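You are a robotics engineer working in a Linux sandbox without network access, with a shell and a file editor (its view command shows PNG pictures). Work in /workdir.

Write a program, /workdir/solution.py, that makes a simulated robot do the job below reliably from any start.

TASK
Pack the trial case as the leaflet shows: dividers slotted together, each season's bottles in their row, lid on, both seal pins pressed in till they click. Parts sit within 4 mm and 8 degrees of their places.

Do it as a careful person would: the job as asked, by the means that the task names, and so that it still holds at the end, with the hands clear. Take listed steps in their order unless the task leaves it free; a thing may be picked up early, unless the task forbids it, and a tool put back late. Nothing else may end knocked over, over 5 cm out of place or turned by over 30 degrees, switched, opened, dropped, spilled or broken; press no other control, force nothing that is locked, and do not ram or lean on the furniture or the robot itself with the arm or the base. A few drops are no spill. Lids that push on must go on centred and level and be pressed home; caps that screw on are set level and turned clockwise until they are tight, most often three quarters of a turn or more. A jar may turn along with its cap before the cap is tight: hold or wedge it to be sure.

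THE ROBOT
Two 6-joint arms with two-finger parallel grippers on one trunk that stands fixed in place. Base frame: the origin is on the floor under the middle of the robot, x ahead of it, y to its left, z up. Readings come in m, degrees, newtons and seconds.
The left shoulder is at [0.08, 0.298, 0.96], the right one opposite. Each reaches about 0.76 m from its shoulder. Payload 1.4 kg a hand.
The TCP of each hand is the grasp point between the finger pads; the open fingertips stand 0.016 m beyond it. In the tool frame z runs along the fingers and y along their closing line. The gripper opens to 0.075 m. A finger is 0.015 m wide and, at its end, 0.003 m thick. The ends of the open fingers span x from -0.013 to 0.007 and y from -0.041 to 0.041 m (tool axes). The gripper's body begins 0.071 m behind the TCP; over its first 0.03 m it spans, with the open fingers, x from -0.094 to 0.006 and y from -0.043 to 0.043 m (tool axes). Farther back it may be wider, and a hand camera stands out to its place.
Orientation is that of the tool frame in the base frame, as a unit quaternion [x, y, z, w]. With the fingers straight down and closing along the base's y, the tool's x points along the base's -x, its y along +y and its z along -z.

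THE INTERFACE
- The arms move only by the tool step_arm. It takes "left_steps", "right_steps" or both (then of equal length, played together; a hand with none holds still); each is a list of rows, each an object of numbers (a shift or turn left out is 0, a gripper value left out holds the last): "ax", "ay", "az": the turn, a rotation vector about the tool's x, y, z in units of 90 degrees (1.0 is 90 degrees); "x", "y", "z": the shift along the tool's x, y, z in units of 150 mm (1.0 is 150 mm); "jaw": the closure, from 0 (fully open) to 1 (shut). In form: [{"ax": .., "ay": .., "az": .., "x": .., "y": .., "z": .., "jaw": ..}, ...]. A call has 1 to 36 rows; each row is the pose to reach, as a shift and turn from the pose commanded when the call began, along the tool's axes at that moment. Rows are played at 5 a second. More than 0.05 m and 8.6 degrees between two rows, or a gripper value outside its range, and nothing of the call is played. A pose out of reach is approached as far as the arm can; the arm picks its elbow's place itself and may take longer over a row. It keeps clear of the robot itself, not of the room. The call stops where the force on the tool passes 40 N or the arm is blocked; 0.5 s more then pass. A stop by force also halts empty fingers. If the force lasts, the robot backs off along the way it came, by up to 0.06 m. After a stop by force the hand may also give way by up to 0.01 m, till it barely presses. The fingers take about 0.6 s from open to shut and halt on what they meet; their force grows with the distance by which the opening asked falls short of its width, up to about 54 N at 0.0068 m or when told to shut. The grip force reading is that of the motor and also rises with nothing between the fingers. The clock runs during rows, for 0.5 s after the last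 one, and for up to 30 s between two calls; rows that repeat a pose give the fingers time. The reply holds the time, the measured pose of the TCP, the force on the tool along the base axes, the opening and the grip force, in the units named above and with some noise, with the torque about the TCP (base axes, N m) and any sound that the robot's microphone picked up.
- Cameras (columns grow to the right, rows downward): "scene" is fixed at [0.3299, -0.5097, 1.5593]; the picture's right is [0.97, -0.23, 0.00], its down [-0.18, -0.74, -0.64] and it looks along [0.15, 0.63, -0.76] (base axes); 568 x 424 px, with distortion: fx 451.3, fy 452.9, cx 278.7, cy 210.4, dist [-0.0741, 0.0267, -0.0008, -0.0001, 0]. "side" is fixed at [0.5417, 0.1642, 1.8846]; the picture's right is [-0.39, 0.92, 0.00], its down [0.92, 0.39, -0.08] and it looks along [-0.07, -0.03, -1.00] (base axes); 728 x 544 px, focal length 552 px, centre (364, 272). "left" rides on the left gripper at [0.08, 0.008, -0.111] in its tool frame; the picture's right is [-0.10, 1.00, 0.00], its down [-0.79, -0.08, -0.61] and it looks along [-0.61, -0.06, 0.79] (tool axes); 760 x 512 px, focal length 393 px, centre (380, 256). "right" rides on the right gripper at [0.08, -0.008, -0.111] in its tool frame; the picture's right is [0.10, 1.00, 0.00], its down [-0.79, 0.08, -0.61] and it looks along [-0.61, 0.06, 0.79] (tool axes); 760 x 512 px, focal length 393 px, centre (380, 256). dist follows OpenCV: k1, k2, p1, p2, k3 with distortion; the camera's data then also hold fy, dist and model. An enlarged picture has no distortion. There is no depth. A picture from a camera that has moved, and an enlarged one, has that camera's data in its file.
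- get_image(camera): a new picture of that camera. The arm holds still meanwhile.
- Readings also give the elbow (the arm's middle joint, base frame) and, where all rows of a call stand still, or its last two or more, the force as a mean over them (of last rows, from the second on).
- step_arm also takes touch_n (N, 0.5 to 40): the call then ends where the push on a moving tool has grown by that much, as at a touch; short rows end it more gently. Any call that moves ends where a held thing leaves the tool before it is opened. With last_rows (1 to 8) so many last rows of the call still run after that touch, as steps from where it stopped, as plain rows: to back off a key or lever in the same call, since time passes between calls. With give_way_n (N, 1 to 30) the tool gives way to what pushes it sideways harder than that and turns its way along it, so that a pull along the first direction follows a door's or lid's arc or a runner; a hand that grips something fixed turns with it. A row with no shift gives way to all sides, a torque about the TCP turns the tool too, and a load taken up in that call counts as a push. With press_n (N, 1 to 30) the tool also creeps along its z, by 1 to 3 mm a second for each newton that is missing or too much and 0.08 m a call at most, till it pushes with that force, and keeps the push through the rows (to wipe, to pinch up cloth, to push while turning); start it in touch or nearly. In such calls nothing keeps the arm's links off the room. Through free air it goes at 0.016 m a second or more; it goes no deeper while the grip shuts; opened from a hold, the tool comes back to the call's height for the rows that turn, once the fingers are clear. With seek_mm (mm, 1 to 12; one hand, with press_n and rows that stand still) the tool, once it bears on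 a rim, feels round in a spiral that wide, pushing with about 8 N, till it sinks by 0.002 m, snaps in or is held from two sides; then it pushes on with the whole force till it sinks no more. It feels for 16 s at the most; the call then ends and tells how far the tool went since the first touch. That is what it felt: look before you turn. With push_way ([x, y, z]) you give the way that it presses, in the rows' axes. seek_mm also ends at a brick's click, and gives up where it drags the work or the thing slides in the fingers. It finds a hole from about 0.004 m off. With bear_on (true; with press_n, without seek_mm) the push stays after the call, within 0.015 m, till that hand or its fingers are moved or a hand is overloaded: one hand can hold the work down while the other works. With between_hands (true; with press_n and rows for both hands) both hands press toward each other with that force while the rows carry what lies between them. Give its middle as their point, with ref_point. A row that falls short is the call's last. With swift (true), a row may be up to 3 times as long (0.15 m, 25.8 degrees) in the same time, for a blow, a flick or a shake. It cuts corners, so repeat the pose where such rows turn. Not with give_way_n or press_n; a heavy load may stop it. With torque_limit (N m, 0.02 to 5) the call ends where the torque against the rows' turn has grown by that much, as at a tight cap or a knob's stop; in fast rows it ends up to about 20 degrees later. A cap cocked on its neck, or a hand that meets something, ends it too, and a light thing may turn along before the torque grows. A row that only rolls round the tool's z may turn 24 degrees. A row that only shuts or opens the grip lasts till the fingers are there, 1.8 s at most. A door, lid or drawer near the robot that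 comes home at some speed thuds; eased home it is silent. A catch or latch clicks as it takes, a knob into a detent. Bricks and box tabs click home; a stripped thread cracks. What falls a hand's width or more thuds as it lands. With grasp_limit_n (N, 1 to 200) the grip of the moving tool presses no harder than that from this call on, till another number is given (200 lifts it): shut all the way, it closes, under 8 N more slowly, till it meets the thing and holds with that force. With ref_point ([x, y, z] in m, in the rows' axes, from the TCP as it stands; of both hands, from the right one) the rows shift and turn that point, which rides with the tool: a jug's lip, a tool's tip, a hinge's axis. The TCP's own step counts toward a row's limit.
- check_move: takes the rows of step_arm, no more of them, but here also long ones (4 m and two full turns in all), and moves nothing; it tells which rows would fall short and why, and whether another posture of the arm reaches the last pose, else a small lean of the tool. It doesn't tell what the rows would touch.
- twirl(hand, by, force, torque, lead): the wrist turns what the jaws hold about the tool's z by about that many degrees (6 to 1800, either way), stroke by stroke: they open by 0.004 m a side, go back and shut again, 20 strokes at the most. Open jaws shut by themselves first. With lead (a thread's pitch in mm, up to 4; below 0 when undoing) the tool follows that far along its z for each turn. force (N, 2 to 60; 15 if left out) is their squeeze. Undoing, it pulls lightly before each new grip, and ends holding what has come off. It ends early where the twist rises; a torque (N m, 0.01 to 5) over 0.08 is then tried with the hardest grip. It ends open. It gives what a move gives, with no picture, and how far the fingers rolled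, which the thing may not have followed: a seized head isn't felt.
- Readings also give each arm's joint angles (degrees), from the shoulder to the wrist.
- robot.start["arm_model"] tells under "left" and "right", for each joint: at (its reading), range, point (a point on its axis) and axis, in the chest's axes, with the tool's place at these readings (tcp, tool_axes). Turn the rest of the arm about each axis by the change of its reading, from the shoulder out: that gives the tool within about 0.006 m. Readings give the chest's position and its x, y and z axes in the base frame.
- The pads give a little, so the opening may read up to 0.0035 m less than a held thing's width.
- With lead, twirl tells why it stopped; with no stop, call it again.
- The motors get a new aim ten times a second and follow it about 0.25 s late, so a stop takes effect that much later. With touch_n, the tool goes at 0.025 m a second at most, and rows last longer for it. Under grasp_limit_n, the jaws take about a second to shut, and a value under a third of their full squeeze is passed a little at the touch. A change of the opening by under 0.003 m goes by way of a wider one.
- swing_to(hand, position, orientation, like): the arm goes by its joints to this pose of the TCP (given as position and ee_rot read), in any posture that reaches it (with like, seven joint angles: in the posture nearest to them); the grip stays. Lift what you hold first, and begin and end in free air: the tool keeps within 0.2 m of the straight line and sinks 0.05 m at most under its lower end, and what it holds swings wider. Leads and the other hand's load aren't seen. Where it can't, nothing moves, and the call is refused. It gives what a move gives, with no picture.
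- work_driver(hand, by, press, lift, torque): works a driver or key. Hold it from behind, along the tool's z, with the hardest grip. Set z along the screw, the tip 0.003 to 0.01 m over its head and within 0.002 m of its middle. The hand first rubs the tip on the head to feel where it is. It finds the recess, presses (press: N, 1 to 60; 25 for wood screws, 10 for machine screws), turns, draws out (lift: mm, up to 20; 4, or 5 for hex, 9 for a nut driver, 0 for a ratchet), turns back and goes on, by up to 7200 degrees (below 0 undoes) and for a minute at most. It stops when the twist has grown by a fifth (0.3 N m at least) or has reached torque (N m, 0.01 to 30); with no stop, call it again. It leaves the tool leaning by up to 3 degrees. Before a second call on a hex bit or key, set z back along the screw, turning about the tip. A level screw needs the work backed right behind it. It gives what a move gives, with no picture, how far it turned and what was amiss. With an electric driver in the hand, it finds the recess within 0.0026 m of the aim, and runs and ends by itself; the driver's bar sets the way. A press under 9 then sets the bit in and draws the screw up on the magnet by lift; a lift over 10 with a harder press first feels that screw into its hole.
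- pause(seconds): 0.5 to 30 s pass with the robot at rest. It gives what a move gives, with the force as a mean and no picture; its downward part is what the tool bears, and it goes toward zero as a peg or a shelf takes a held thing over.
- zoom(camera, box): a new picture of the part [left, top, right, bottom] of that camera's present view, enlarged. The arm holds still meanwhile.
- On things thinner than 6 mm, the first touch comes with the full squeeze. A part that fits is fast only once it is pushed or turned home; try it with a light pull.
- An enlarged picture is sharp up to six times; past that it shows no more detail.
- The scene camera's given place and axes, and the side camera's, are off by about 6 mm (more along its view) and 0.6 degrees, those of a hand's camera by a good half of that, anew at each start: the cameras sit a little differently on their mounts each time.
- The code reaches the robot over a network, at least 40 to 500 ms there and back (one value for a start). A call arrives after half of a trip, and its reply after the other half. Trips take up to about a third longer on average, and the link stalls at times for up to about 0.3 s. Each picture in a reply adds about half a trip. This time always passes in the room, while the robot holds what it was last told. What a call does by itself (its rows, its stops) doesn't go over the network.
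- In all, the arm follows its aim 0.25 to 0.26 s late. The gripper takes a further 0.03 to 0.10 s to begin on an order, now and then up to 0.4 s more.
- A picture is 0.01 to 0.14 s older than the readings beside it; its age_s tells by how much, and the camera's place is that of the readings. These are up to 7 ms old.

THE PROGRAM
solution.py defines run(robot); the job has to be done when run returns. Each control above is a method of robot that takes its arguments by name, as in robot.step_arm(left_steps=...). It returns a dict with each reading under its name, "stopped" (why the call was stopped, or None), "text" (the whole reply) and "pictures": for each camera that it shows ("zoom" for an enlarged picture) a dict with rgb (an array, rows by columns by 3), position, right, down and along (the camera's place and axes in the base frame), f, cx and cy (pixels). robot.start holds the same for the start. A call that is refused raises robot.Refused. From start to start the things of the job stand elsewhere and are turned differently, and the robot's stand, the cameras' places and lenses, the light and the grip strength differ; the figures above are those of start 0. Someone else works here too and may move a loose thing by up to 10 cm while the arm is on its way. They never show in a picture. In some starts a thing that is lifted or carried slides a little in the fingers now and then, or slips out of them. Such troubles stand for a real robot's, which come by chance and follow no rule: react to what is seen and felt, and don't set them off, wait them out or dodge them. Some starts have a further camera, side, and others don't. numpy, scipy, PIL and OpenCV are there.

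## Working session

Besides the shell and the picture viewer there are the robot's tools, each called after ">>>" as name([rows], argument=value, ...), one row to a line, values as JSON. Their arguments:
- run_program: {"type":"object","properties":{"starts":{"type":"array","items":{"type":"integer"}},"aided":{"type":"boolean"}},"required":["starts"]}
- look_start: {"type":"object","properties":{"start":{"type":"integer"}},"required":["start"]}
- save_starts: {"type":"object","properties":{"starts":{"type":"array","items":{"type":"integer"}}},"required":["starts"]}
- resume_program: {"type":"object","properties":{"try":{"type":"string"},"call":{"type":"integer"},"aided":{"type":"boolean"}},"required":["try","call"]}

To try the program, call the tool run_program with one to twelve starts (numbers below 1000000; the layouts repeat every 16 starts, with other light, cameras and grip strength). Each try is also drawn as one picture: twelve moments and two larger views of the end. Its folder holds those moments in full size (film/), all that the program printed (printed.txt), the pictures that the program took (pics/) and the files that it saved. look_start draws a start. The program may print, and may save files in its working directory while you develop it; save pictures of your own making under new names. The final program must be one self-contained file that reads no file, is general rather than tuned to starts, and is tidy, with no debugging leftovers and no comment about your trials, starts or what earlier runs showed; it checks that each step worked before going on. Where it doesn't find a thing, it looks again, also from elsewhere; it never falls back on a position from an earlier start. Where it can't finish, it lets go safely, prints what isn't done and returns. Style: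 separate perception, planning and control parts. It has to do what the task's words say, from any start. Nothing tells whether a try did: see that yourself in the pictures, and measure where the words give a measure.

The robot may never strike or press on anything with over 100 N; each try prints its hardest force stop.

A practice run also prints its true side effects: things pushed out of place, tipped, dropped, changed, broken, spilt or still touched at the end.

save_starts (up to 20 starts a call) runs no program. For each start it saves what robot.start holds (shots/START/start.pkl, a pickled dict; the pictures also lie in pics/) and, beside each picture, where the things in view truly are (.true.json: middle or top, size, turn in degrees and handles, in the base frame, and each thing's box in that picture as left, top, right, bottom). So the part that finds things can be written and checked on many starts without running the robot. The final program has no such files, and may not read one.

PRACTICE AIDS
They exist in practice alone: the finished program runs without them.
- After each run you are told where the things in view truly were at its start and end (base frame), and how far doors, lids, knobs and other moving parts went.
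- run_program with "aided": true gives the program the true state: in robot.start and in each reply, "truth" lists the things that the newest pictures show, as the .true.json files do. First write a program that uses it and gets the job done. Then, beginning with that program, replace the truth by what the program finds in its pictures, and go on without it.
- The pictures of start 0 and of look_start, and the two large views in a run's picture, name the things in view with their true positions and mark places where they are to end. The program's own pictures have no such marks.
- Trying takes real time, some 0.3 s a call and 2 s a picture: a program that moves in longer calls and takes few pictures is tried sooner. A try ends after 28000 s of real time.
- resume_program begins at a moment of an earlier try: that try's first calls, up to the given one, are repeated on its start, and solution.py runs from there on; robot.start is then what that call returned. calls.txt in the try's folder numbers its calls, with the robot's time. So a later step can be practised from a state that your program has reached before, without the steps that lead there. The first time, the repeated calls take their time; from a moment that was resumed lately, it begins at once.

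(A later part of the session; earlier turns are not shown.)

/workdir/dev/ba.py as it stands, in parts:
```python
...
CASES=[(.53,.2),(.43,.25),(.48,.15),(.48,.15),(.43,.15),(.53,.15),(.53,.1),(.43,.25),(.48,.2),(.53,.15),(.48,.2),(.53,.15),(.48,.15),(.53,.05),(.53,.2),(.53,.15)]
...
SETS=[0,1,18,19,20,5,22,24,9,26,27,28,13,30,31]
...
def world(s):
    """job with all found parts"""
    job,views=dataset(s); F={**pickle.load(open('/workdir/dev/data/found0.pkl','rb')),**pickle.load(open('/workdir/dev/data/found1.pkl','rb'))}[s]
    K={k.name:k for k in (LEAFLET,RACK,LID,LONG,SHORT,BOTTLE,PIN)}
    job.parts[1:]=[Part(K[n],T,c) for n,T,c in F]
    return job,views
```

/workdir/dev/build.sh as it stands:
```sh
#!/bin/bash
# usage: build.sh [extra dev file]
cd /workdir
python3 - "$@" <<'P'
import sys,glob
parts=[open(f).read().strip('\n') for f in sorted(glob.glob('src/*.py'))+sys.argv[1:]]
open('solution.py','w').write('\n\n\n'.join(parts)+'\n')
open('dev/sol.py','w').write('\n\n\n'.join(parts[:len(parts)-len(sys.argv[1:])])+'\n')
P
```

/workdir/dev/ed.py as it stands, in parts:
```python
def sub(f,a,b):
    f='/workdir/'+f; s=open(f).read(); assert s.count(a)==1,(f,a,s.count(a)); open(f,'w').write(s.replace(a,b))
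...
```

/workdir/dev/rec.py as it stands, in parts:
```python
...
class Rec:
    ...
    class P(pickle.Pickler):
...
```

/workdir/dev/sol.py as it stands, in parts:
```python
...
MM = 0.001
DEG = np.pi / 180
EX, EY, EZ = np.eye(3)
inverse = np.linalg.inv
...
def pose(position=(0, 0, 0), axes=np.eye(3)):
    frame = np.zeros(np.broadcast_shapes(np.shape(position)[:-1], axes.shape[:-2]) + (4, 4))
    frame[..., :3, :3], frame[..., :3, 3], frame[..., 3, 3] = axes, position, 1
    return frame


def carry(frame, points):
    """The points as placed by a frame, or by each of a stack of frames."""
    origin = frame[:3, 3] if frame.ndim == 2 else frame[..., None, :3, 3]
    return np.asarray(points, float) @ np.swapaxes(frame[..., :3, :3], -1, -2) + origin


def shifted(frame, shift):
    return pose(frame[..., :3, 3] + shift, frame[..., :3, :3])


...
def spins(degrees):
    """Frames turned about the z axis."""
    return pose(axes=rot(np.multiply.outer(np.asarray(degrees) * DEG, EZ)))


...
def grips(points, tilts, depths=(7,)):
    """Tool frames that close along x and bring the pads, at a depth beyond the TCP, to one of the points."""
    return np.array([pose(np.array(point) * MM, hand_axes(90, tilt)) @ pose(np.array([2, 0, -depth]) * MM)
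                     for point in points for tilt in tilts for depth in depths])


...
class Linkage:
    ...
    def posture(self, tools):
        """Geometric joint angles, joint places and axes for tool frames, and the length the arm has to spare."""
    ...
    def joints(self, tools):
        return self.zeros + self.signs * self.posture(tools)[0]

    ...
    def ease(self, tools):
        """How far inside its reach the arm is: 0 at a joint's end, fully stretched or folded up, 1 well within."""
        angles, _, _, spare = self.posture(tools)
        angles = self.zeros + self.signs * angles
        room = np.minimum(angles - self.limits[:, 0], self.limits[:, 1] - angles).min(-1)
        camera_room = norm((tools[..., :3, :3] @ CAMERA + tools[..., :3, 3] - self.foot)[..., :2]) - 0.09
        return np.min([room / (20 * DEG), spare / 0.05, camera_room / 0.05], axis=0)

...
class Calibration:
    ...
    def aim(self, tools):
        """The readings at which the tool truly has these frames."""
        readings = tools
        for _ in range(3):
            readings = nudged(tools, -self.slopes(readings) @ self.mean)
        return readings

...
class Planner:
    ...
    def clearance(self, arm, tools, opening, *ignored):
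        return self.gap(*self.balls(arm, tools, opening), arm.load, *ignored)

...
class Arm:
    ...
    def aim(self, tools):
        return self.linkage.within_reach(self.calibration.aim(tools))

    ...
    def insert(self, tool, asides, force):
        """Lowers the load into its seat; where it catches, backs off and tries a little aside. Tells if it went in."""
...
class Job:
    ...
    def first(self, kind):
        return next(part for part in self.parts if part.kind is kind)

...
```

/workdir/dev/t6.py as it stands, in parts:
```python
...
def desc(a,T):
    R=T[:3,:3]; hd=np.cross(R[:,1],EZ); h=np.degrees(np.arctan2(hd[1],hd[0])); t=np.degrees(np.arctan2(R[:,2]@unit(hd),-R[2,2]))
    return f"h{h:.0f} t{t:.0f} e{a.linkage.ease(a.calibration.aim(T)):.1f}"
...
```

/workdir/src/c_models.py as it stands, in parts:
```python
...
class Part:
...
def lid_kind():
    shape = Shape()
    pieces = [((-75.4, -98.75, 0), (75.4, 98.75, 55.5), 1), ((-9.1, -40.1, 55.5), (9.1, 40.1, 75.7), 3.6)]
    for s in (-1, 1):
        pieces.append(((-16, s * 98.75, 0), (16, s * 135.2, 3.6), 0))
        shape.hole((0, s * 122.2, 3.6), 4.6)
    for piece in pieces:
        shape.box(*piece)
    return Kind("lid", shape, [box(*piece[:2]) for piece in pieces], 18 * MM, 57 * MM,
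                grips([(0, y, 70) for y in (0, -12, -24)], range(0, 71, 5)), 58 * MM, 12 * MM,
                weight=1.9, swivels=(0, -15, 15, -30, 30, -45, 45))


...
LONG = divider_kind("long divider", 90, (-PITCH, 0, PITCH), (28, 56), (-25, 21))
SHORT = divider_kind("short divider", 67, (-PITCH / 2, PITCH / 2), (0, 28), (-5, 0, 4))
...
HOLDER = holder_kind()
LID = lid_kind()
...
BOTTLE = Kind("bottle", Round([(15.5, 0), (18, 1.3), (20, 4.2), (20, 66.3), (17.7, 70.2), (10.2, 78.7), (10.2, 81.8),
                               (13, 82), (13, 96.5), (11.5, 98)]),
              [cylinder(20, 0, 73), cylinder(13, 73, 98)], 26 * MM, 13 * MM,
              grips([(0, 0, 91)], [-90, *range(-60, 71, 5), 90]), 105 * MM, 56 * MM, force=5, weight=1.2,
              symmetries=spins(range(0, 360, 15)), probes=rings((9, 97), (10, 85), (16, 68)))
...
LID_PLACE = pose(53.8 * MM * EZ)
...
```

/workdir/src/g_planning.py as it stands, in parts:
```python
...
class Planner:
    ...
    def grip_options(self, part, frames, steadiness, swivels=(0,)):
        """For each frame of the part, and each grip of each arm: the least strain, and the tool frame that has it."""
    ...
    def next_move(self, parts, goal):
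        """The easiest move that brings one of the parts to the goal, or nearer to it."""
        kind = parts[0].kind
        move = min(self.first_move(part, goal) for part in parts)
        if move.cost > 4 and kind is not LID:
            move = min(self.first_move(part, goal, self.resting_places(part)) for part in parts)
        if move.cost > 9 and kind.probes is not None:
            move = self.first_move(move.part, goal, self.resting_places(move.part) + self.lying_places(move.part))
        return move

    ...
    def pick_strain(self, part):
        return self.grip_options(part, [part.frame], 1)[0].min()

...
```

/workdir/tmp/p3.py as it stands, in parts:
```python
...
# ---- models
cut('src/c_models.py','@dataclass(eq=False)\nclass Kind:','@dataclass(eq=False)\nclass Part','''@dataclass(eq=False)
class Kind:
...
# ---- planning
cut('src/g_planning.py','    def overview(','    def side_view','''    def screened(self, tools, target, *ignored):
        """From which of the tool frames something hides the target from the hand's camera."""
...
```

```bash
cd /workdir && cat dev/t6.py dev/rec.py dev/e5.py dev/sum.sh dev/tr.sh dev/resume.py
```

```text
from ba import *
import sys
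def desc(a,T):
    R=T[:3,:3]; hd=np.cross(R[:,1],EZ); h=np.degrees(np.arctan2(hd[1],hd[0])); t=np.degrees(np.arctan2(R[:,2]@unit(hd),-R[2,2]))
    return f"h{h:.0f} t{t:.0f} e{a.linkage.ease(a.calibration.aim(T)):.1f}"
if __name__=='__main__':
  for s in SETS[int(sys.argv[1])::2] if len(sys.argv)<3 else map(int,sys.argv[2:]):
    job,views=world(s); P=job.planner; t=time.time(); out=[f'== {s}']; C=job.case.frame; job.parts.append(Part(HOLDER,C@pose((-.15,0,0))))
    P.ground=Delaunay([p.frame[:2,3] for p in job.parts]); job.shut_in=P.shut_in(job.case); rel=lambda T:((inverse(C)@T)[:3,3]/MM).round().astype(int)
    while job.open_steps():
        kind,col,G=job.open_steps()[0]; G=C@G
        e=job.early_move(); m=e or P.next_move([p for p in job.parts if p.kind is kind and p.colour==col and not p.packed],G); p=m.part
        if m.cost>99:
            p=next(p for p in job.parts if p.kind is kind and p.colour==col and not p.packed); out.append(f'FAIL {kind.name} {rel(p.frame)} {p.frame[:3,2].round(1)} {P.pick_strain(p)}'); p.frame=G; p.packed=True; continue
        kind=p.kind; o=kind.width+kind.slack
        if m.cost>4.5 or not m.final:
            out.append(f"{'EARLY ' if e else ''}{kind.name[:5]} {p.colour} {rel(p.frame)} {m.arm.side} {m.cost:.1f} pick {desc(m.arm,p.frame@m.approach)} c{P.clearance(m.arm,(p.frame@m.approach)[None],o,p)[0]/MM:.0f} place {desc(m.arm,m.goal@inverse(m.hold))} c{P.clearance(m.arm,(m.goal@inverse(m.hold))[None],o,p)[0]/MM:.0f} {'' if m.final else rel(m.goal)}")
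        p.frame=m.goal; p.packed=m.final; job.shut_in.pop(p,None)
        if kind is PIN and m.final:
            m=P.first_move(p,G); out[0]+=f" seal {m.arm.side[0]} {m.cost:.1f} {desc(m.arm,p.frame@m.approach)} c{P.clearance(m.arm,(p.frame@m.approach)[None],o,p)[0]/MM:.0f}"
    print('\n'.join(out),f'{time.time()-t:.0f}s',flush=True)
import pickle, time, functools, traceback, io, base64, zlib
np.set_printoptions(precision=1,suppress=True,linewidth=220)
U=np.diag(spread(1,1))
TRACE=[]; REC=[None]; MARKS={}; FITS=[]; JOB=[None]
def note(*a):
    r=REC[0]; TRACE.append(f"[{len(r.log)-1+r.base} {r.clock:.0f}s] "+' '.join(str(round(x,2)) if isinstance(x,float) else str(x) for x in a))
class Rec:
    def __init__(s,robot):
        s._r=robot; s.log=[]; s.base=0; s.start=robot.start; s.Refused=robot.Refused; s.clock=0; s._add('start',{},robot.start); REC[0]=s
    def _add(s,n,k,r):
        d={a:b for a,b in r.items() if a!='pictures'}; s.clock=r.get('clock',s.clock)
        for c,p in r.get('pictures',{}).items(): p['id']=(len(s.log),c)
        d['pictures']={c:{a:b for a,b in p.items() if a!='rgb'} for c,p in r.get('pictures',{}).items()}
        s.log.append((n,k,d))
    def __getattr__(s,n):
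        f=getattr(s._r,n)
        def g(**k):
            r=f(**k); s._add(n,k,r)
            if r.get('stopped'): note('STOP',r['stopped'])
            for a in r:
                if 'sound' in a or 'heard' in a: note('SOUND',r[a])
            return r
        return g
    def save(s):
        pickle.dump(s.log,open('log.pkl','wb')); pickle.dump((MARKS,FITS),open('marks.pkl','wb')); open('trace.txt','w').write('\n'.join(TRACE)+'\n')
def freeze(job):
    names={id(v):k for k,v in globals().items() if isinstance(v,Kind) or isinstance(v,type) and v.__module__==Kind.__module__}; names[id(job.robot)]='ROBOT'
    class P(pickle.Pickler):
        def persistent_id(s,o): return names.get(id(o))
        def reducer_override(s,o): return (object.__new__,(type(o),),o.__dict__) if id(type(o)) in names else NotImplemented
    for k in ('pictures','truth'): job.arms[0].readings.pop(k,None)
    b=io.BytesIO(); P(b).dump(job); return zlib.compress(b.getvalue())
def thaw(blob,robot):
    class Q(pickle.Unpickler):
        def persistent_load(s,k): return robot if k=='ROBOT' else globals()[k]
    return Q(io.BytesIO(zlib.decompress(blob))).load()
def mark(job,name):
    r=REC[0]; MARKS[name]=(len(r.log)-1+r.base,freeze(job)); note('MARK',name)
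def spy(owner,name,show=None,before=None):
    old=owner[name] if isinstance(owner,dict) else getattr(owner,name)
    def new(*a,**k):
        if before: before(*a,**k)
        r=old(*a,**k)
        if show: show(r,*a,**k)
        return r
    owner.__setitem__(name,new) if isinstance(owner,dict) else setattr(owner,name,new)
def fs(f): return f"{f.twist/U} sup {f.support:.2f} n {f.shown}"
def rel(T): T=inverse(JOB[0].case.frame)@T; return np.r_[T[:3,3]/MM,rotvec(T[:3,:3])/DEG]
def desc(T):
    R=T[:3,:3]; hd=np.cross(R[:,1],EZ); return f"h{np.degrees(np.arctan2(hd[1],hd[0])):.0f} t{np.degrees(np.arctan2(R[:,2]@unit(hd),-R[2,2])):.0f}"
def caller(): return [f.name for f in traceback.extract_stack(limit=8) if f.name not in('new','<lambda>','caller','on_fit','<listcomp>')][-1]
def on_fit(r,part,views,*a,**k):
    c=caller()
    if c not in('best_rest','find_by_outline'):
        note('fit',len(FITS),c,part.kind.name,fs(r[1]),'at',rel(r[0])); FITS.append((part.kind.name,r[0],[(v.id,v.pose) for v in views],JOB[0].case.frame))
spy(View,'__init__',lambda r,v,p:setattr(v,'id',p.get('id')))
spy(Job,'__init__',lambda r,j,*a:JOB.__setitem__(0,j))
spy(Mishap,'__init__',before=lambda e,*a:note('MISHAP',*a))
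spy(globals(),'fit_part',on_fit)
spy(globals(),'fit_camera',lambda r,*a,**k:note('cam',a[0].id[1],fs(r)))
spy(globals(),'search_edges',lambda r,*a,**k:caller()=='fit_mount' and note('mount',fs(r)))
spy(globals(),'find_by_outline',lambda r,*a,**k:note('outline',a[0].name,r[0].frame[:3,3]/MM,rotvec(r[0].frame[:3,:3])/DEG,fs(r[1])))
spy(globals(),'find_by_colour',lambda r,*a,**k:note('colour',*[f"{p.colour}{rel(p.frame)[:3].round().astype(int)}" for p in r]))
spy(Arm,'head_for',lambda r,a,T,*x,**k:note(' go',caller(),a.side,'miss',twist_to(T,a.tool)/U,'lag',twist_to(a.command,a.reading)[:3]/MM,'F',np.array(a.read('wrist_force')),k or ''))
spy(Arm,'set_fingers',lambda r,a,o,*x,**k:note(' fingers',o/MM,a.opening/MM,a.read('finger_force')))
spy(Job,'grasp',before=lambda j,m:note('PICK',m.part.kind.name,m.part.colour,m.arm.side,m.cost,rel(m.part.frame)[:3],desc(m.part.frame@m.approach),'->',rel(m.goal)[:3],desc(m.goal@inverse(m.hold)),'' if m.final else 'ASIDE'))
spy(Job,'advance',before=lambda j:mark(j,len(MARKS)))
spy(Job,'recover',before=lambda j,m:mark(j,len(MARKS)))
spy(Job,'sight',lambda r,j,p,*a,**k:note('SIGHT',caller(),p.kind.name,rel(p.frame) if r else 'NO'))
spy(Arm,'slide',lambda r,a,*x:note('SLID',x[0]/MM,rel(a.tool)[:3]),lambda a,*x:note('SLIDE',desc(a.tool),rel(a.tool)[:3]))
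spy(Arm,'play',lambda r,a,*x,**k:caller()=='hover' and note(' rock',a.side))
spy(Arm,'hover',lambda r,a,T,*x:note(' go hovered',a.side,'miss',twist_to(T,a.tool)/U,'F',np.array(a.read('wrist_force'))))
spy(Arm,'lower',lambda r,a,*x:note('LOWER',r/MM,'push',a.push))
spy(Arm,'play',lambda r,a,*x,**k:caller() in('press_home','slide') and note(' press',rel(a.tool)[:3],a.push,np.array(a.read('wrist_force'))))
real_run=run
def run(robot):
    robot=Rec(robot); t=time.time(); c=time.process_time()
    try: main(robot)
    except Exception: note(traceback.format_exc()); print(traceback.format_exc().splitlines()[-1][-90:])
    finally: note('real',time.time()-t,'cpu',time.process_time()-c); robot.save()
def resumed(robot):
    robot.base,blob=STATE; job=JOB[0]=thaw(base64.b64decode(blob),robot); return job
STATE=None
def main(robot):
    if STATE:
        job=resumed(robot); job.pack(); job.withdraw()
    else: real_run(robot)
    print('mishaps',sum('MISHAP' in t for t in TRACE)); JOB[0].scene_view()
#!/bin/bash
for d in /workdir/runs/$1; do echo "== $(basename $d) $(grep -c 'LOWER [4-9]\.\|LOWER [1-9][0-9]' $d/trace.txt) catches, $(grep -c 'SIGHT.*NO$' $d/trace.txt) no-sights, $(grep -c 'SOUND.*snap' $d/trace.txt) snaps"; grep -E "MISHAP|STOP|SLID|SOUND|Error" $d/trace.txt | grep -v "SOUND snap\|held thing left" | sed -E 's/ +/ /g; s/ [0-9]+s\]/]/' | cut -c1-130; done
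#!/bin/bash
# tr.sh run from to [regex to drop]
awk -v a=$2 -v b=$3 '{n=substr($1,2)+0; if(n>=a&&n<=b) print}' /workdir/runs/$1/trace.txt | grep -vE "${4:-^$}" | sed -E 's/ +/ /g; s/\[ /[/g; s/ \]/]/g; s/ [0-9]+s\]/]/' | cut -c1-200
"""resume.py run mark [python line]: appends the job state of that mark to solution.py"""
import sys,pickle,base64,glob
run=glob.glob(f'/workdir/runs/{sys.argv[1]}')[0]; M=pickle.load(open(run+'/marks.pkl','rb'))[0]; k=sys.argv[2]
n,b=M[int(k) if k.isdigit() else k]
open('/workdir/solution.py','a').write(f"\nSTATE=({n},{base64.b64encode(b)!r})\n"+'\n'.join(sys.argv[3:])+'\n'); print(run,'call',n)
```

```bash
cd /workdir && cat dev/ed.py && sed -n 1,200p dev/ba.py | grep -n "def world" -A22 && grep -n "CASES\|SETS" dev/ba.py | head
```

```text
def sub(f,a,b):
    f='/workdir/'+f; s=open(f).read(); assert s.count(a)==1,(f,a,s.count(a)); open(f,'w').write(s.replace(a,b))
def cut(f,a,b,new):
    """replace from the start of a up to the start of b (None = end)"""
    f='/workdir/'+f; s=open(f).read(); assert s.count(a)==1,(f,a,s.count(a)); i=s.index(a); j=len(s) if b is None else s.index(b,i+1); open(f,'w').write(s[:i]+new+s[j:])
37:def world(s):
38-    """job with all found parts"""
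39-    job,views=dataset(s); F={**pickle.load(open('/workdir/dev/data/found0.pkl','rb')),**pickle.load(open('/workdir/dev/data/found1.pkl','rb'))}[s]
40-    K={k.name:k for k in (LEAFLET,RACK,LID,LONG,SHORT,BOTTLE,PIN)}
41-    job.parts[1:]=[Part(K[n],T,c) for n,T,c in F]
42-    return job,views
22:CASES=[(.53,.2),(.43,.25),(.48,.15),(.48,.15),(.43,.15),(.53,.15),(.53,.1),(.43,.25),(.48,.2),(.53,.15),(.48,.2),(.53,.15),(.48,.15),(.53,.05),(.53,.2),(.53,.15)]
24:SETS=[0,1,18,19,20,5,22,24,9,26,27,28,13,30,31]
```

```bash
cd /workdir && cat src/f_kinematics.py
```

```text
# ======================================================================================
# Planning: the arms' reach and errors
# ======================================================================================


class Linkage:
    """An arm's joints: a swivel, three parallel hinges, a side hinge and a roll."""

    JOINTS = [0, 1, 3, 4, 5, 6]
    STIFFNESS = np.array([80, 80, 80, 11, 11, 11])  # N m per radian

    def __init__(self, start, side):
        model = start["arm_model"][side]
        chest = pose(start["chest position"], np.array(start["chest axes"]).T)
        self.angles = np.array(model["at"])[self.JOINTS] * DEG
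        self.limits = np.array(model["range"])[self.JOINTS] * DEG
        self.points = carry(chest, model["point"])[self.JOINTS]
        self.axes = unit(np.array(model["axis"])[self.JOINTS] @ chest[:3, :3].T)
        self.tool = chest @ pose(model["tcp"], rot(rotvec(np.array(model["tool_axes"]).T)))
        self.foot, shoulder, elbow, wrist, side_hinge, roll = self.points
        crossing = roll + self.axes[5] * (self.axes[5] @ (side_hinge - roll))
        self.shoulder = np.array([norm((shoulder - self.foot)[:2]), shoulder[2]])
        self.lengths = norm(elbow - shoulder), norm(wrist - elbow), norm(crossing - wrist)
        self.crossing = carry(inverse(self.tool), crossing)
        angles, _, axes, _ = self.posture(self.tool)
        self.signs = np.sign(np.sum(axes * self.axes, -1))
        self.zeros = self.angles - self.signs * angles

    def posture(self, tools):
        """Geometric joint angles, joint places and axes for tool frames, and the length the arm has to spare."""
        upper, fore, hand = self.lengths
        fingers, closing = tools[..., :3, 2], tools[..., :3, 1]
        crossing = tools[..., :3, :3] @ self.crossing + tools[..., :3, 3]
        out = unit((crossing - self.foot) * [1, 1, 0])
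        hinge = np.cross(EZ, out)
        side = unit(np.cross(hinge, fingers))
        link = np.cross(side, hinge)
        wrist = crossing - hand * link
        shoulder = self.foot * [1, 1, 0] + self.shoulder[0] * out + self.shoulder[1] * EZ
        span = norm(wrist - shoulder)
        bend = np.arccos(np.clip((span ** 2 - upper ** 2 - fore ** 2) / (2 * upper * fore), -1, 1))

        def angle(v, a, b):
            return np.arctan2(np.sum(v * b, -1), np.sum(v * a, -1))

        lift = angle(wrist - shoulder, EZ, out) - np.arctan2(fore * np.sin(bend), upper + fore * np.cos(bend))
        elbow = shoulder + upper * (np.sin(lift)[..., None] * out + np.cos(lift)[..., None] * EZ)
        angles = [angle(out, EX, EY), lift, bend, wrap(angle(link, EZ, out) - lift - bend),
                  angle(fingers, link, -hinge), angle(closing, np.cross(fingers, side), -side)]
        places = [np.broadcast_to(self.foot, wrist.shape), shoulder, elbow, wrist, crossing, crossing]
        axes = [np.broadcast_to(EZ, wrist.shape), hinge, hinge, hinge, side, fingers]
        return np.stack(angles, -1), np.stack(places, -2), np.stack(axes, -2), upper + fore - span

    def joints(self, tools):
        return self.zeros + self.signs * self.posture(tools)[0]

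    def tools(self, joints):
        frames = np.eye(4)
        for point, axis, turn in zip(self.points, self.axes, (joints - self.angles).T):
            frames = frames @ pose(point, rot(np.multiply.outer(turn, axis))) @ pose(-point)
        return frames @ self.tool

    def ease(self, tools):
        """How far inside its reach the arm is: 0 at a joint's end, fully stretched or folded up, 1 well within."""
        angles, _, _, spare = self.posture(tools)
        angles = self.zeros + self.signs * angles
        room = np.minimum(angles - self.limits[:, 0], self.limits[:, 1] - angles).min(-1)
        camera_room = norm((tools[..., :3, :3] @ CAMERA + tools[..., :3, 3] - self.foot)[..., :2]) - 0.09
        return np.min([room / (20 * DEG), spare / 0.05, camera_room / 0.05], axis=0)

    def within_reach(self, tools):
        """The tool frames, drawn toward the arm's foot and off the joints' ends where they would be out of reach."""
        for _ in range(4):
            _, places, _, spare = self.posture(tools)
            out = unit((places[..., 4, :] - self.foot) * [1, 1, 0])
            tools = shifted(tools, np.minimum(spare - 4 * MM, 0)[..., None] * out)
        return self.tools(np.clip(self.joints(tools), self.limits[:, 0] + DEG, self.limits[:, 1] - DEG))

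    def balls(self, tools):
        """Middles and radii of balls that cover the wrist, its motor and the arm."""
        _, places, axes, _ = self.posture(tools)
        _, shoulder, elbow, wrist, crossing, _ = np.moveaxis(places, -2, 0)
        middles = [crossing - 0.055 * axes[..., 4, :], (shoulder + elbow) / 2]
        middles += [wrist + share * (elbow - wrist) for share in np.linspace(0, 1, 5)]
        return np.stack(middles, -2), np.full(len(middles), 0.045)

    def error_slopes(self, tools):
        """The twist of the tool for each joint's offset, and for the sag of shoulder and elbow under gravity."""
        _, places, axes, _ = self.posture(tools)
        slopes = np.concatenate([np.cross(axes, tools[..., None, :3, 3] - places), axes], -1)
        levers = norm((places[..., 4:5, :] - places[..., 1:3, :])[..., :2]) / 0.4
        return np.swapaxes(np.concatenate([slopes, slopes[..., 1:3, :] * levers[..., None]], -2), -1, -2)

    def give(self, tools):
        """The twist by which the tool yields to an upward force of one newton."""
        slopes = self.error_slopes(tools)[..., :6]
        return np.sum(slopes * slopes[..., 2:3, :] / self.STIFFNESS, -1)


class Calibration:
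    """Where the tool truly is for a reading, as learned from pictures of the case.

    A Kalman filter over the joints' offsets, the sag, the shift of the stand and of the tool, and a smooth remainder.
    """

    JOINTS = np.array([1, 1, 1, 3, 2, 4, 0.5, 0.5]) * DEG
    STAND = spread((20, 20, 4), (0.1, 0.1, 0.7))
    TOOL = spread(1, 0.3)
    REMAINDER = spread(0.5, 0.15)
    NOISE = spread(0.35, 0.12)
    WAVES = 16

    def __init__(self, linkage):
        self.linkage = linkage
        random = np.random.default_rng(1)
        self.waves = 2 * random.normal(size=(6, self.WAVES)), random.uniform(0, 2 * np.pi, self.WAVES)
        self.mean = np.zeros(self.slopes(linkage.tool).shape[1])
        self.covariance = np.eye(len(self.mean))

    def slopes(self, readings):
        axes = readings[..., :3, :3]
        tool = np.concatenate([axes @ self.TOOL[:3], axes @ self.TOOL[3:]], -2)
        waves = np.cos(self.linkage.joints(readings) @ self.waves[0] + self.waves[1]) * np.sqrt(2 / self.WAVES)
        remainder = (self.REMAINDER[..., None] * waves[..., None, None, :]).reshape(tool.shape[:-1] + (6 * self.WAVES,))
        return np.concatenate([np.broadcast_to(self.STAND, tool.shape), self.linkage.error_slopes(readings) * self.JOINTS,
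                               tool, remainder], -1)

    def true(self, readings):
        return nudged(readings, self.slopes(readings) @ self.mean)

    def aim(self, tools):
        """The readings at which the tool truly has these frames."""
        readings = tools
        for _ in range(3):
            readings = nudged(tools, -self.slopes(readings) @ self.mean)
        return readings

    def doubt(self, readings):
        slopes = self.slopes(readings)
        return np.linalg.cholesky(slopes @ self.covariance @ np.swapaxes(slopes, -1, -2) + self.NOISE ** 2)

    def learn(self, reading, twist, covariance):
        """Takes in a fit that began with doubt(reading) and ended with this twist and covariance."""
        doubt = self.doubt(reading)
        gain = self.covariance @ self.slopes(reading).T @ inverse(doubt @ doubt.T)
        self.mean = self.mean + gain @ twist
        self.covariance = self.covariance - gain @ (doubt @ doubt.T - covariance) @ gain.T

    def take_stand_shift(self):
        """Gives the level shift that all readings share, and leaves it out from now on."""
        shift = self.STAND[:3, :2] @ self.mean[:2]
        self.mean[:2] = 0
        return shift
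```

```bash
cd /workdir && export OMP_NUM_THREADS=1 && python - <<'E'
import sys; sys.path.insert(0,'dev')
from ed import *
sub('src/c_models.py','for y in (0, -12, -24)], range(0, 71, 5))','for y in range(-24, 25, 12)], range(0, 71, 5))')
sub('src/g_planning.py','if move.cost > 4 and kind is not LID:','if move.cost > (9 if kind is LID else 4):')
sub('src/g_planning.py','return self.grip_options(part, [part.frame], 1)[0].min()','return self.grip_options(part, [part.frame], 1, part.kind.swivels)[0].min()')
E
dev/build.sh >/dev/null; cat > dev/t7.py <<'E'
from ba import *
from t6 import desc
import sys
rng=np.random.default_rng(0)
for s in SETS[int(sys.argv[1])::2] if len(sys.argv)<3 else map(int,sys.argv[2:]):
    job,views=world(s); P=job.planner; C=job.case.frame; job.parts.append(Part(HOLDER,C@pose((-.15,0,0))))
    nom=np.r_[CASES[s%16],0]-C[:3,3]*[1,1,0]
    allp=[p.frame[:2,3].copy() for p in job.parts]
    job.parts[:]=[p for p in job.parts if p.kind not in (BOTTLE,LONG,SHORT)]
    F=[p.frame for p in job.parts]; lid=job.first(LID); out=[f'== {s%16} shift {(-nom/MM).round()} lid {((inverse(C)@lid.frame)[:2,3]/MM).round()}']
    for dx,dy in((-15,0),(0,0),(18,18),(18,-18)):
        d=nom+np.r_[dx,dy,0]*MM
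        for p,f in zip(job.parts,F): p.frame=shifted(f,d)
        P.ground=Delaunay(np.array(allp)+d[:2])
        G=job.case.frame@LID_PLACE; m=P.next_move([lid],G); pc=P.grip_options(lid,[G],3)[0].min()
        o=75*MM
        out.append(f"  {dx},{dy}: {m.cost:.1f} ps {P.pick_strain(lid):.1f} pl {pc:.1f}"+("" if m.cost>99 else f" {m.arm.side[0]} y{carry(inverse(m.hold),7*MM*EZ)[1]/MM:.0f} {desc(m.arm,lid.frame@m.approach)} > {desc(m.arm,m.goal@inverse(m.hold))} {'' if m.final else 'ASIDE'}"))
    print('\n'.join(out),flush=True)
E
cd dev && (python t7.py 0 > /tmp/a.txt 2>&1 & python t7.py 1 > /tmp/b.txt 2>&1; wait; cat /tmp/a.txt /tmp/b.txt)
```

```text
== 0 shift [ 6.  3. -0.] lid [165. 323.]
  -15,0: 5.2 ps 2.3 pl 0.9 l y23 h55 t60 e0.6 > h-90 t60 e1.3 
  0,0: 6.2 ps 2.6 pl 1.4 l y23 h55 t60 e0.4 > h-90 t60 e1.1 
  18,18: 8.4 ps 3.6 pl 3.1 l y-1 h55 t65 e0.2 > h-90 t65 e2.4 ASIDE
  18,-18: 7.2 ps 3.3 pl 2.3 l y23 h55 t65 e0.3 > h-90 t65 e0.8 
== 2 shift [ 8. -5. -0.] lid [220. 360.]
  -15,0: 4.5 ps 2.0 pl 0.4 l y-25 h45 t55 e0.7 > h-91 t55 e1.4 
  0,0: 5.1 ps 2.2 pl 0.5 l y-13 h45 t60 e0.6 > h-91 t60 e1.4 
  18,18: 6.3 ps 2.8 pl 0.6 l y-1 h45 t65 e0.4 > h-91 t65 e1.1 
  18,-18: 5.8 ps 2.6 pl 0.6 l y-25 h45 t65 e0.6 > h-91 t65 e1.1 
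== 4 shift [26.  4. -0.] lid [210. 415.]
  -15,0: 1.3 ps 0.2 pl 0.3 l y-26 h18 t40 e1.2 > h-90 t40 e1.8 
  0,0: 1.5 ps 0.3 pl 0.3 l y-26 h18 t40 e0.9 > h-90 t40 e1.8 
  18,18: 2.0 ps 0.4 pl 0.4 l y-25 h18 t45 e0.8 > h-90 t45 e1.5 
  18,-18: 1.6 ps 0.3 pl 0.4 l y-25 h18 t45 e1.1 > h-90 t45 e1.8 
== 6 shift [-16.  -3.  -0.] lid [165. 352.]
  -15,0: 4.6 ps 2.2 pl 1.1 l y23 h-21 t55 e0.7 > h-90 t55 e1.5 
  0,0: 5.3 ps 2.4 pl 1.7 l y23 h-21 t60 e0.7 > h-90 t60 e1.3 
  18,18: 6.6 ps 3.0 pl 2.7 l y23 h-21 t65 e0.5 > h-90 t65 e1.0 
  18,-18: 5.9 ps 2.5 pl 2.7 l y-1 h-21 t60 e0.5 > h-90 t60 e0.9 
== 9 shift [-6. -5. -0.] lid [234. 371.]
  -15,0: 4.6 ps 1.5 pl 0.8 l y-25 h12 t60 e0.5 > h-91 t60 e1.3 
  0,0: 5.5 ps 2.0 pl 1.3 l y-25 h12 t65 e0.5 > h-91 t65 e1.0 
  18,18: 8.0 ps 3.3 pl 2.4 l y-25 h12 t70 e0.2 > h-90 t70 e2.1 ASIDE
  18,-18: 6.6 ps 2.5 pl 2.4 l y-25 h12 t65 e0.2 > h-91 t65 e0.7 
== 11 shift [-16.  -2.  -0.] lid [172. 357.]
  -15,0: 3.4 ps 1.3 pl 0.9 l y-25 h34 t50 e0.9 > h-90 t50 e1.3 
  0,0: 4.1 ps 1.5 pl 1.4 l y-25 h34 t50 e0.6 > h-90 t50 e1.0 
  18,18: 5.7 ps 1.8 pl 2.5 l y-25 h34 t55 e0.5 > h-90 t55 e0.6 
  18,-18: 4.9 ps 1.8 pl 2.5 l y-25 h34 t55 e0.6 > h-90 t55 e0.7 
== 13 shift [ 5. -2. -0.] lid [236. 342.]
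  -15,0: 3.1 ps 0.9 pl 1.1 l y-25 h24 t55 e0.6 > h-90 t55 e1.6 
  0,0: 3.6 ps 1.0 pl 1.5 l y-25 h24 t60 e0.6 > h-90 t60 e1.4 
  18,18: 4.6 ps 1.5 pl 2.2 l y-25 h24 t65 e0.5 > h-90 t65 e1.1 
  18,-18: 4.4 ps 1.5 pl 2.3 l y-25 h9 t65 e0.7 > h-90 t65 e1.2 
== 15 shift [18. -1. -0.] lid [238. 362.]
  -15,0: 4.4 ps 1.3 pl 0.9 l y-25 h11 t60 e0.5 > h-90 t60 e1.2 
  0,0: 5.3 ps 1.7 pl 1.3 l y-25 h11 t65 e0.5 > h-90 t65 e1.1 
  18,18: 7.2 ps 2.8 pl 2.2 l y-25 h11 t70 e0.3 > h-90 t70 e2.0 ASIDE
  18,-18: 5.9 ps 2.1 pl 2.1 l y-25 h11 t65 e0.3 > h-90 t65 e0.9 
== 1 shift [-11.   8.  -0.] lid [196. 407.]
  -15,0: 2.4 ps 0.5 pl 0.3 l y-25 h44 t45 e0.9 > h-89 t45 e0.6 
  0,0: 2.7 ps 0.6 pl 0.3 l y-25 h44 t45 e0.7 > h-89 t45 e0.7 
  18,18: 4.2 ps 0.8 pl 0.3 l y-25 h44 t50 e0.6 > h-89 t50 e0.3 
  18,-18: 2.8 ps 0.7 pl 0.3 l y-25 h44 t50 e0.9 > h-89 t50 e0.7 
== 3 shift [-12.   2.  -0.] lid [209. 307.]
  -15,0: 1.5 ps 0.4 pl 0.3 l y-26 h15 t40 e0.9 > h-90 t40 e1.9 
  0,0: 1.8 ps 0.5 pl 0.3 l y-25 h15 t45 e1.0 > h-90 t45 e1.8 
  18,18: 2.4 ps 0.6 pl 0.5 l y-25 h15 t50 e1.0 > h-90 t50 e1.5 
  18,-18: 2.1 ps 0.6 pl 0.5 l y-25 h15 t45 e0.8 > h-90 t45 e1.6 
== 5 shift [ 4.  1. -0.] lid [207. 345.]
  -15,0: 3.5 ps 1.0 pl 0.8 l y-25 h29 t55 e0.8 > h-90 t55 e1.4 
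  0,0: 4.2 ps 1.3 pl 1.3 l y-25 h29 t55 e0.5 > h-90 t55 e1.1 
  18,18: 6.6 ps 1.7 pl 2.3 l y-13 h29 t65 e0.4 > h-90 t65 e0.7 
  18,-18: 5.0 ps 1.6 pl 2.3 l y-25 h29 t60 e0.5 > h-90 t60 e0.8 
== 8 shift [ 1.  3. -0.] lid [170. 376.]
  -15,0: 4.7 ps 2.1 pl 0.4 l y23 h-10 t55 e0.7 > h-90 t55 e1.5 
  0,0: 5.3 ps 2.3 pl 0.5 l y23 h-10 t60 e0.7 > h-90 t60 e1.3 
  18,18: 7.0 ps 3.0 pl 0.7 l y23 h-10 t65 e0.5 > h-90 t65 e0.9 
  18,-18: 5.4 ps 2.4 pl 0.7 l y23 h-10 t60 e0.6 > h-90 t60 e1.3 
== 10 shift [ 5. -6. -0.] lid [231. 353.]
  -15,0: 5.2 ps 2.2 pl 0.4 l y-1 h-2 t60 e0.5 > h-90 t60 e0.8 
  0,0: 6.1 ps 2.5 pl 0.5 l y11 h-2 t65 e0.4 > h-90 t65 e0.8 
  18,18: 6.1 ps 3.7 pl 0.7 l y-25 h-2 t70 e0.3 > h-90 t70 e2.0 ASIDE
  18,-18: 6.5 ps 2.8 pl 0.6 l y-1 h-2 t65 e0.3 > h-90 t65 e0.9 
== 12 shift [-21.  -9.  -0.] lid [195. 303.]
  -15,0: 1.5 ps 0.5 pl 0.3 l y-26 h37 t40 e0.9 > h-90 t40 e1.7 
  0,0: 1.8 ps 0.6 pl 0.4 l y-25 h37 t45 e1.0 > h-90 t45 e1.5 
  18,18: 2.4 ps 0.8 pl 0.5 l y-25 h37 t50 e1.0 > h-90 t50 e1.2 
  18,-18: 2.2 ps 0.8 pl 0.5 l y-25 h22 t45 e0.9 > h-90 t45 e1.6 
== 14 shift [13. -3. -0.] lid [220. 364.]
  -15,0: inf ps inf pl 1.1
  0,0: inf ps inf pl 1.6
  18,18: inf ps inf pl inf
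  18,-18: inf ps inf pl 2.3
```

```bash
cd /workdir/dev && export OMP_NUM_THREADS=1 && cat > /tmp/q.py <<'E'
import sys; sys.path.insert(0,'/workdir/dev')
from ba import *
s=30
job,views=world(s); P=job.planner; C=job.case.frame; job.parts.append(Part(HOLDER,C@pose((-.15,0,0))))
job.parts[:]=[p for p in job.parts if p.kind not in (BOTTLE,LONG,SHORT)]
d=np.r_[.56,.205,0]-C[:3,3]*[1,1,0]
for p in job.parts: p.frame=shifted(p.frame,d)
G=job.case.frame@LID_PLACE; lid=job.first(LID); lid.frame=G
for a in job.arms:
    print(a.side,(a.linkage.limits/DEG).round().tolist(), a.linkage.foot, a.linkage.lengths)
    for h in (-90,90):
        for t in range(40,91,10):
            o=[]
            for y in (-24,0,24):
                T=G@spins(h-90)@grips([(0,y,70)],[t])[0]; A=a.calibration.aim(T); B=shifted(A,58*MM*EZ)
                o.append(f"e {a.linkage.ease(A):.1f}/{a.linkage.ease(B):.1f} c {P.clearance(a,T[None],.075,lid)[0]/MM:.0f}/{P.clearance(a,T[None],.018)[0]/MM:.0f}")
            print(h,t,' | '.join(o),(a.linkage.joints(B)/DEG).round(),round(a.linkage.posture(B)[3]/MM))
E
python /tmp/q.py
```

```text
left [[-148.0, 173.0], [-88.0, 118.0], [2.0, 175.0], [-88.0, 88.0], [2.0, 178.0], [-118.0, 118.0]] [0.0599 0.2999 0.9191] (np.float64(0.26396761207427233), np.float64(0.2522398655421304), np.float64(0.07395314920402406))
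-90 40 e 0.3/-0.7 c 50/-0 | e 0.3/-0.6 c 50/-0 | e 0.4/-0.4 c 50/-0 [  4.  66.  18.  96.  51. -85.] 0
-90 50 e 0.1/-0.8 c 50/-0 | e 0.4/-0.5 c 50/-0 | e 0.4/-0.1 c 50/-0 [  1.  62.  29.  91.  41. -89.] 5
-90 60 e -0.3/-1.0 c 50/-0 | e 0.2/-0.8 c 41/-0 | e 0.4/-0.1 c 37/-0 [ -1.  63.  32.  91.  31. -93.] 7
-90 70 e -1.1/-1.5 c 31/-0 | e -0.4/-1.2 c 15/-0 | e 0.2/-0.5 c 9/-0 [  -4.   68.   27.   98.   21. -101.] 4
-90 80 e -2.1/-2.4 c 12/-0 | e -1.7/-2.0 c -11/-13 | e -1.2/-1.5 c -17/-20 [  -5.   80.   14.  119.   13. -119.] -11
-90 90 e -3.8/-5.1 c 1/-0 | e -3.8/-5.1 c -11/-11 | e -3.8/-5.1 c -13/-13 [  -6.   90.   14. -191.    8. -180.] -42
90 40 e -1.1/-1.4 c 50/-0 | e -1.0/-1.3 c 50/-0 | e -1.0/-1.3 c 50/-0 [ 17.  70.  14. 113. 129. 111.] -38
90 50 e -1.4/-1.7 c 50/-0 | e -1.3/-1.6 c 50/-0 | e -1.3/-1.5 c 50/-0 [ 20.  72.  14. 119. 137. 118.] -49
90 60 e -1.9/-2.1 c 50/-0 | e -1.8/-2.0 c 41/-0 | e -1.6/-1.9 c 37/-0 [ 22.  75.  14. 127. 145. 128.] -61
90 70 e -2.4/-2.7 c 31/-0 | e -2.3/-2.6 c 15/-0 | e -2.2/-2.5 c 9/-0 [ 24.  79.  14. 138. 151. 142.] -75
90 80 e -3.1/-3.3 c 12/-0 | e -3.0/-3.3 c -11/-13 | e -2.9/-3.2 c -17/-20 [ 25.  84.  14. 152. 154. 159.] -87
90 90 e -3.8/-5.1 c 1/-0 | e -3.8/-5.1 c -11/-11 | e -3.8/-5.1 c -13/-13 [  26.   90.   14. -191.  155.  180.] -94
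right [[-148.0, 173.0], [-88.0, 118.0], [2.0, 175.0], [-88.0, 88.0], [2.0, 178.0], [-118.0, 118.0]] [ 0.0601 -0.3001  0.9191] (np.float64(0.26399503803885094), np.float64(0.25230160553724584), np.float64(0.07401987046065502))
-90 40 e -5.9/-6.1 c 50/-0 | e -5.5/-5.8 c 50/-0 | e -5.2/-5.4 c 50/-0 [ 49.  76.  14. 122. 114. 146.] -270
-90 50 e -6.4/-6.6 c 50/-0 | e -6.1/-6.3 c 50/-0 | e -5.7/-5.9 c 50/-0 [ 50.  78.  14. 130. 118. 151.] -295
-90 60 e -6.9/-7.1 c 50/-0 | e -6.6/-6.7 c 41/-0 | e -6.2/-6.3 c 37/-0 [ 51.  80.  14. 139. 121. 158.] -316
-90 70 e -7.4/-7.5 c 31/-0 | e -7.0/-7.1 c 15/-0 | e -6.6/-6.7 c 9/-0 [ 52.  83.  14. 148. 124. 165.] -334
-90 80 e -7.7/-7.7 c 12/-0 | e -7.3/-7.3 c -11/-13 | e -6.9/-6.9 c -17/-20 [ 53.  86.  14. 157. 125. 172.] -347
-90 90 e -7.9/-7.9 c 1/-0 | e -7.5/-7.5 c -11/-11 | e -7.1/-7.1 c -13/-13 [  53.   89.   14. -193.  125.  180.] -356
90 40 e -1.5/-1.8 c 50/-0 | e -1.8/-2.1 c 50/-0 | e -2.1/-2.4 c 50/-0 [ 42.  72.  14.  64.  60. -40.] -120
90 50 e -0.9/-1.2 c 50/-0 | e -1.2/-1.5 c 50/-0 | e -1.5/-1.8 c 50/-0 [ 41.  74.  14.  54.  53. -37.] -88
90 60 e -0.4/-0.6 c 50/-0 | e -0.6/-0.9 c 41/-0 | e -0.9/-1.1 c 37/-0 [ 39.  76.  14.  43.  46. -32.] -57
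90 70 e 0.1/-0.1 c 31/-0 | e -0.2/-0.3 c 15/-0 | e -0.4/-0.6 c 9/-0 [ 38.  79.  14.  28.  40. -24.] -29
90 80 e 0.4/0.4 c 12/-0 | e 0.2/0.1 c -11/-13 | e -0.1/-0.1 c -17/-20 [ 37.  84.  14.   9.  36. -13.] -7
90 90 e 0.6/0.6 c 1/-0 | e 0.3/0.4 c -11/-11 | e 0.0/0.1 c -13/-13 [ 36.  82.  29. -21.  34.  -0.] 5
```

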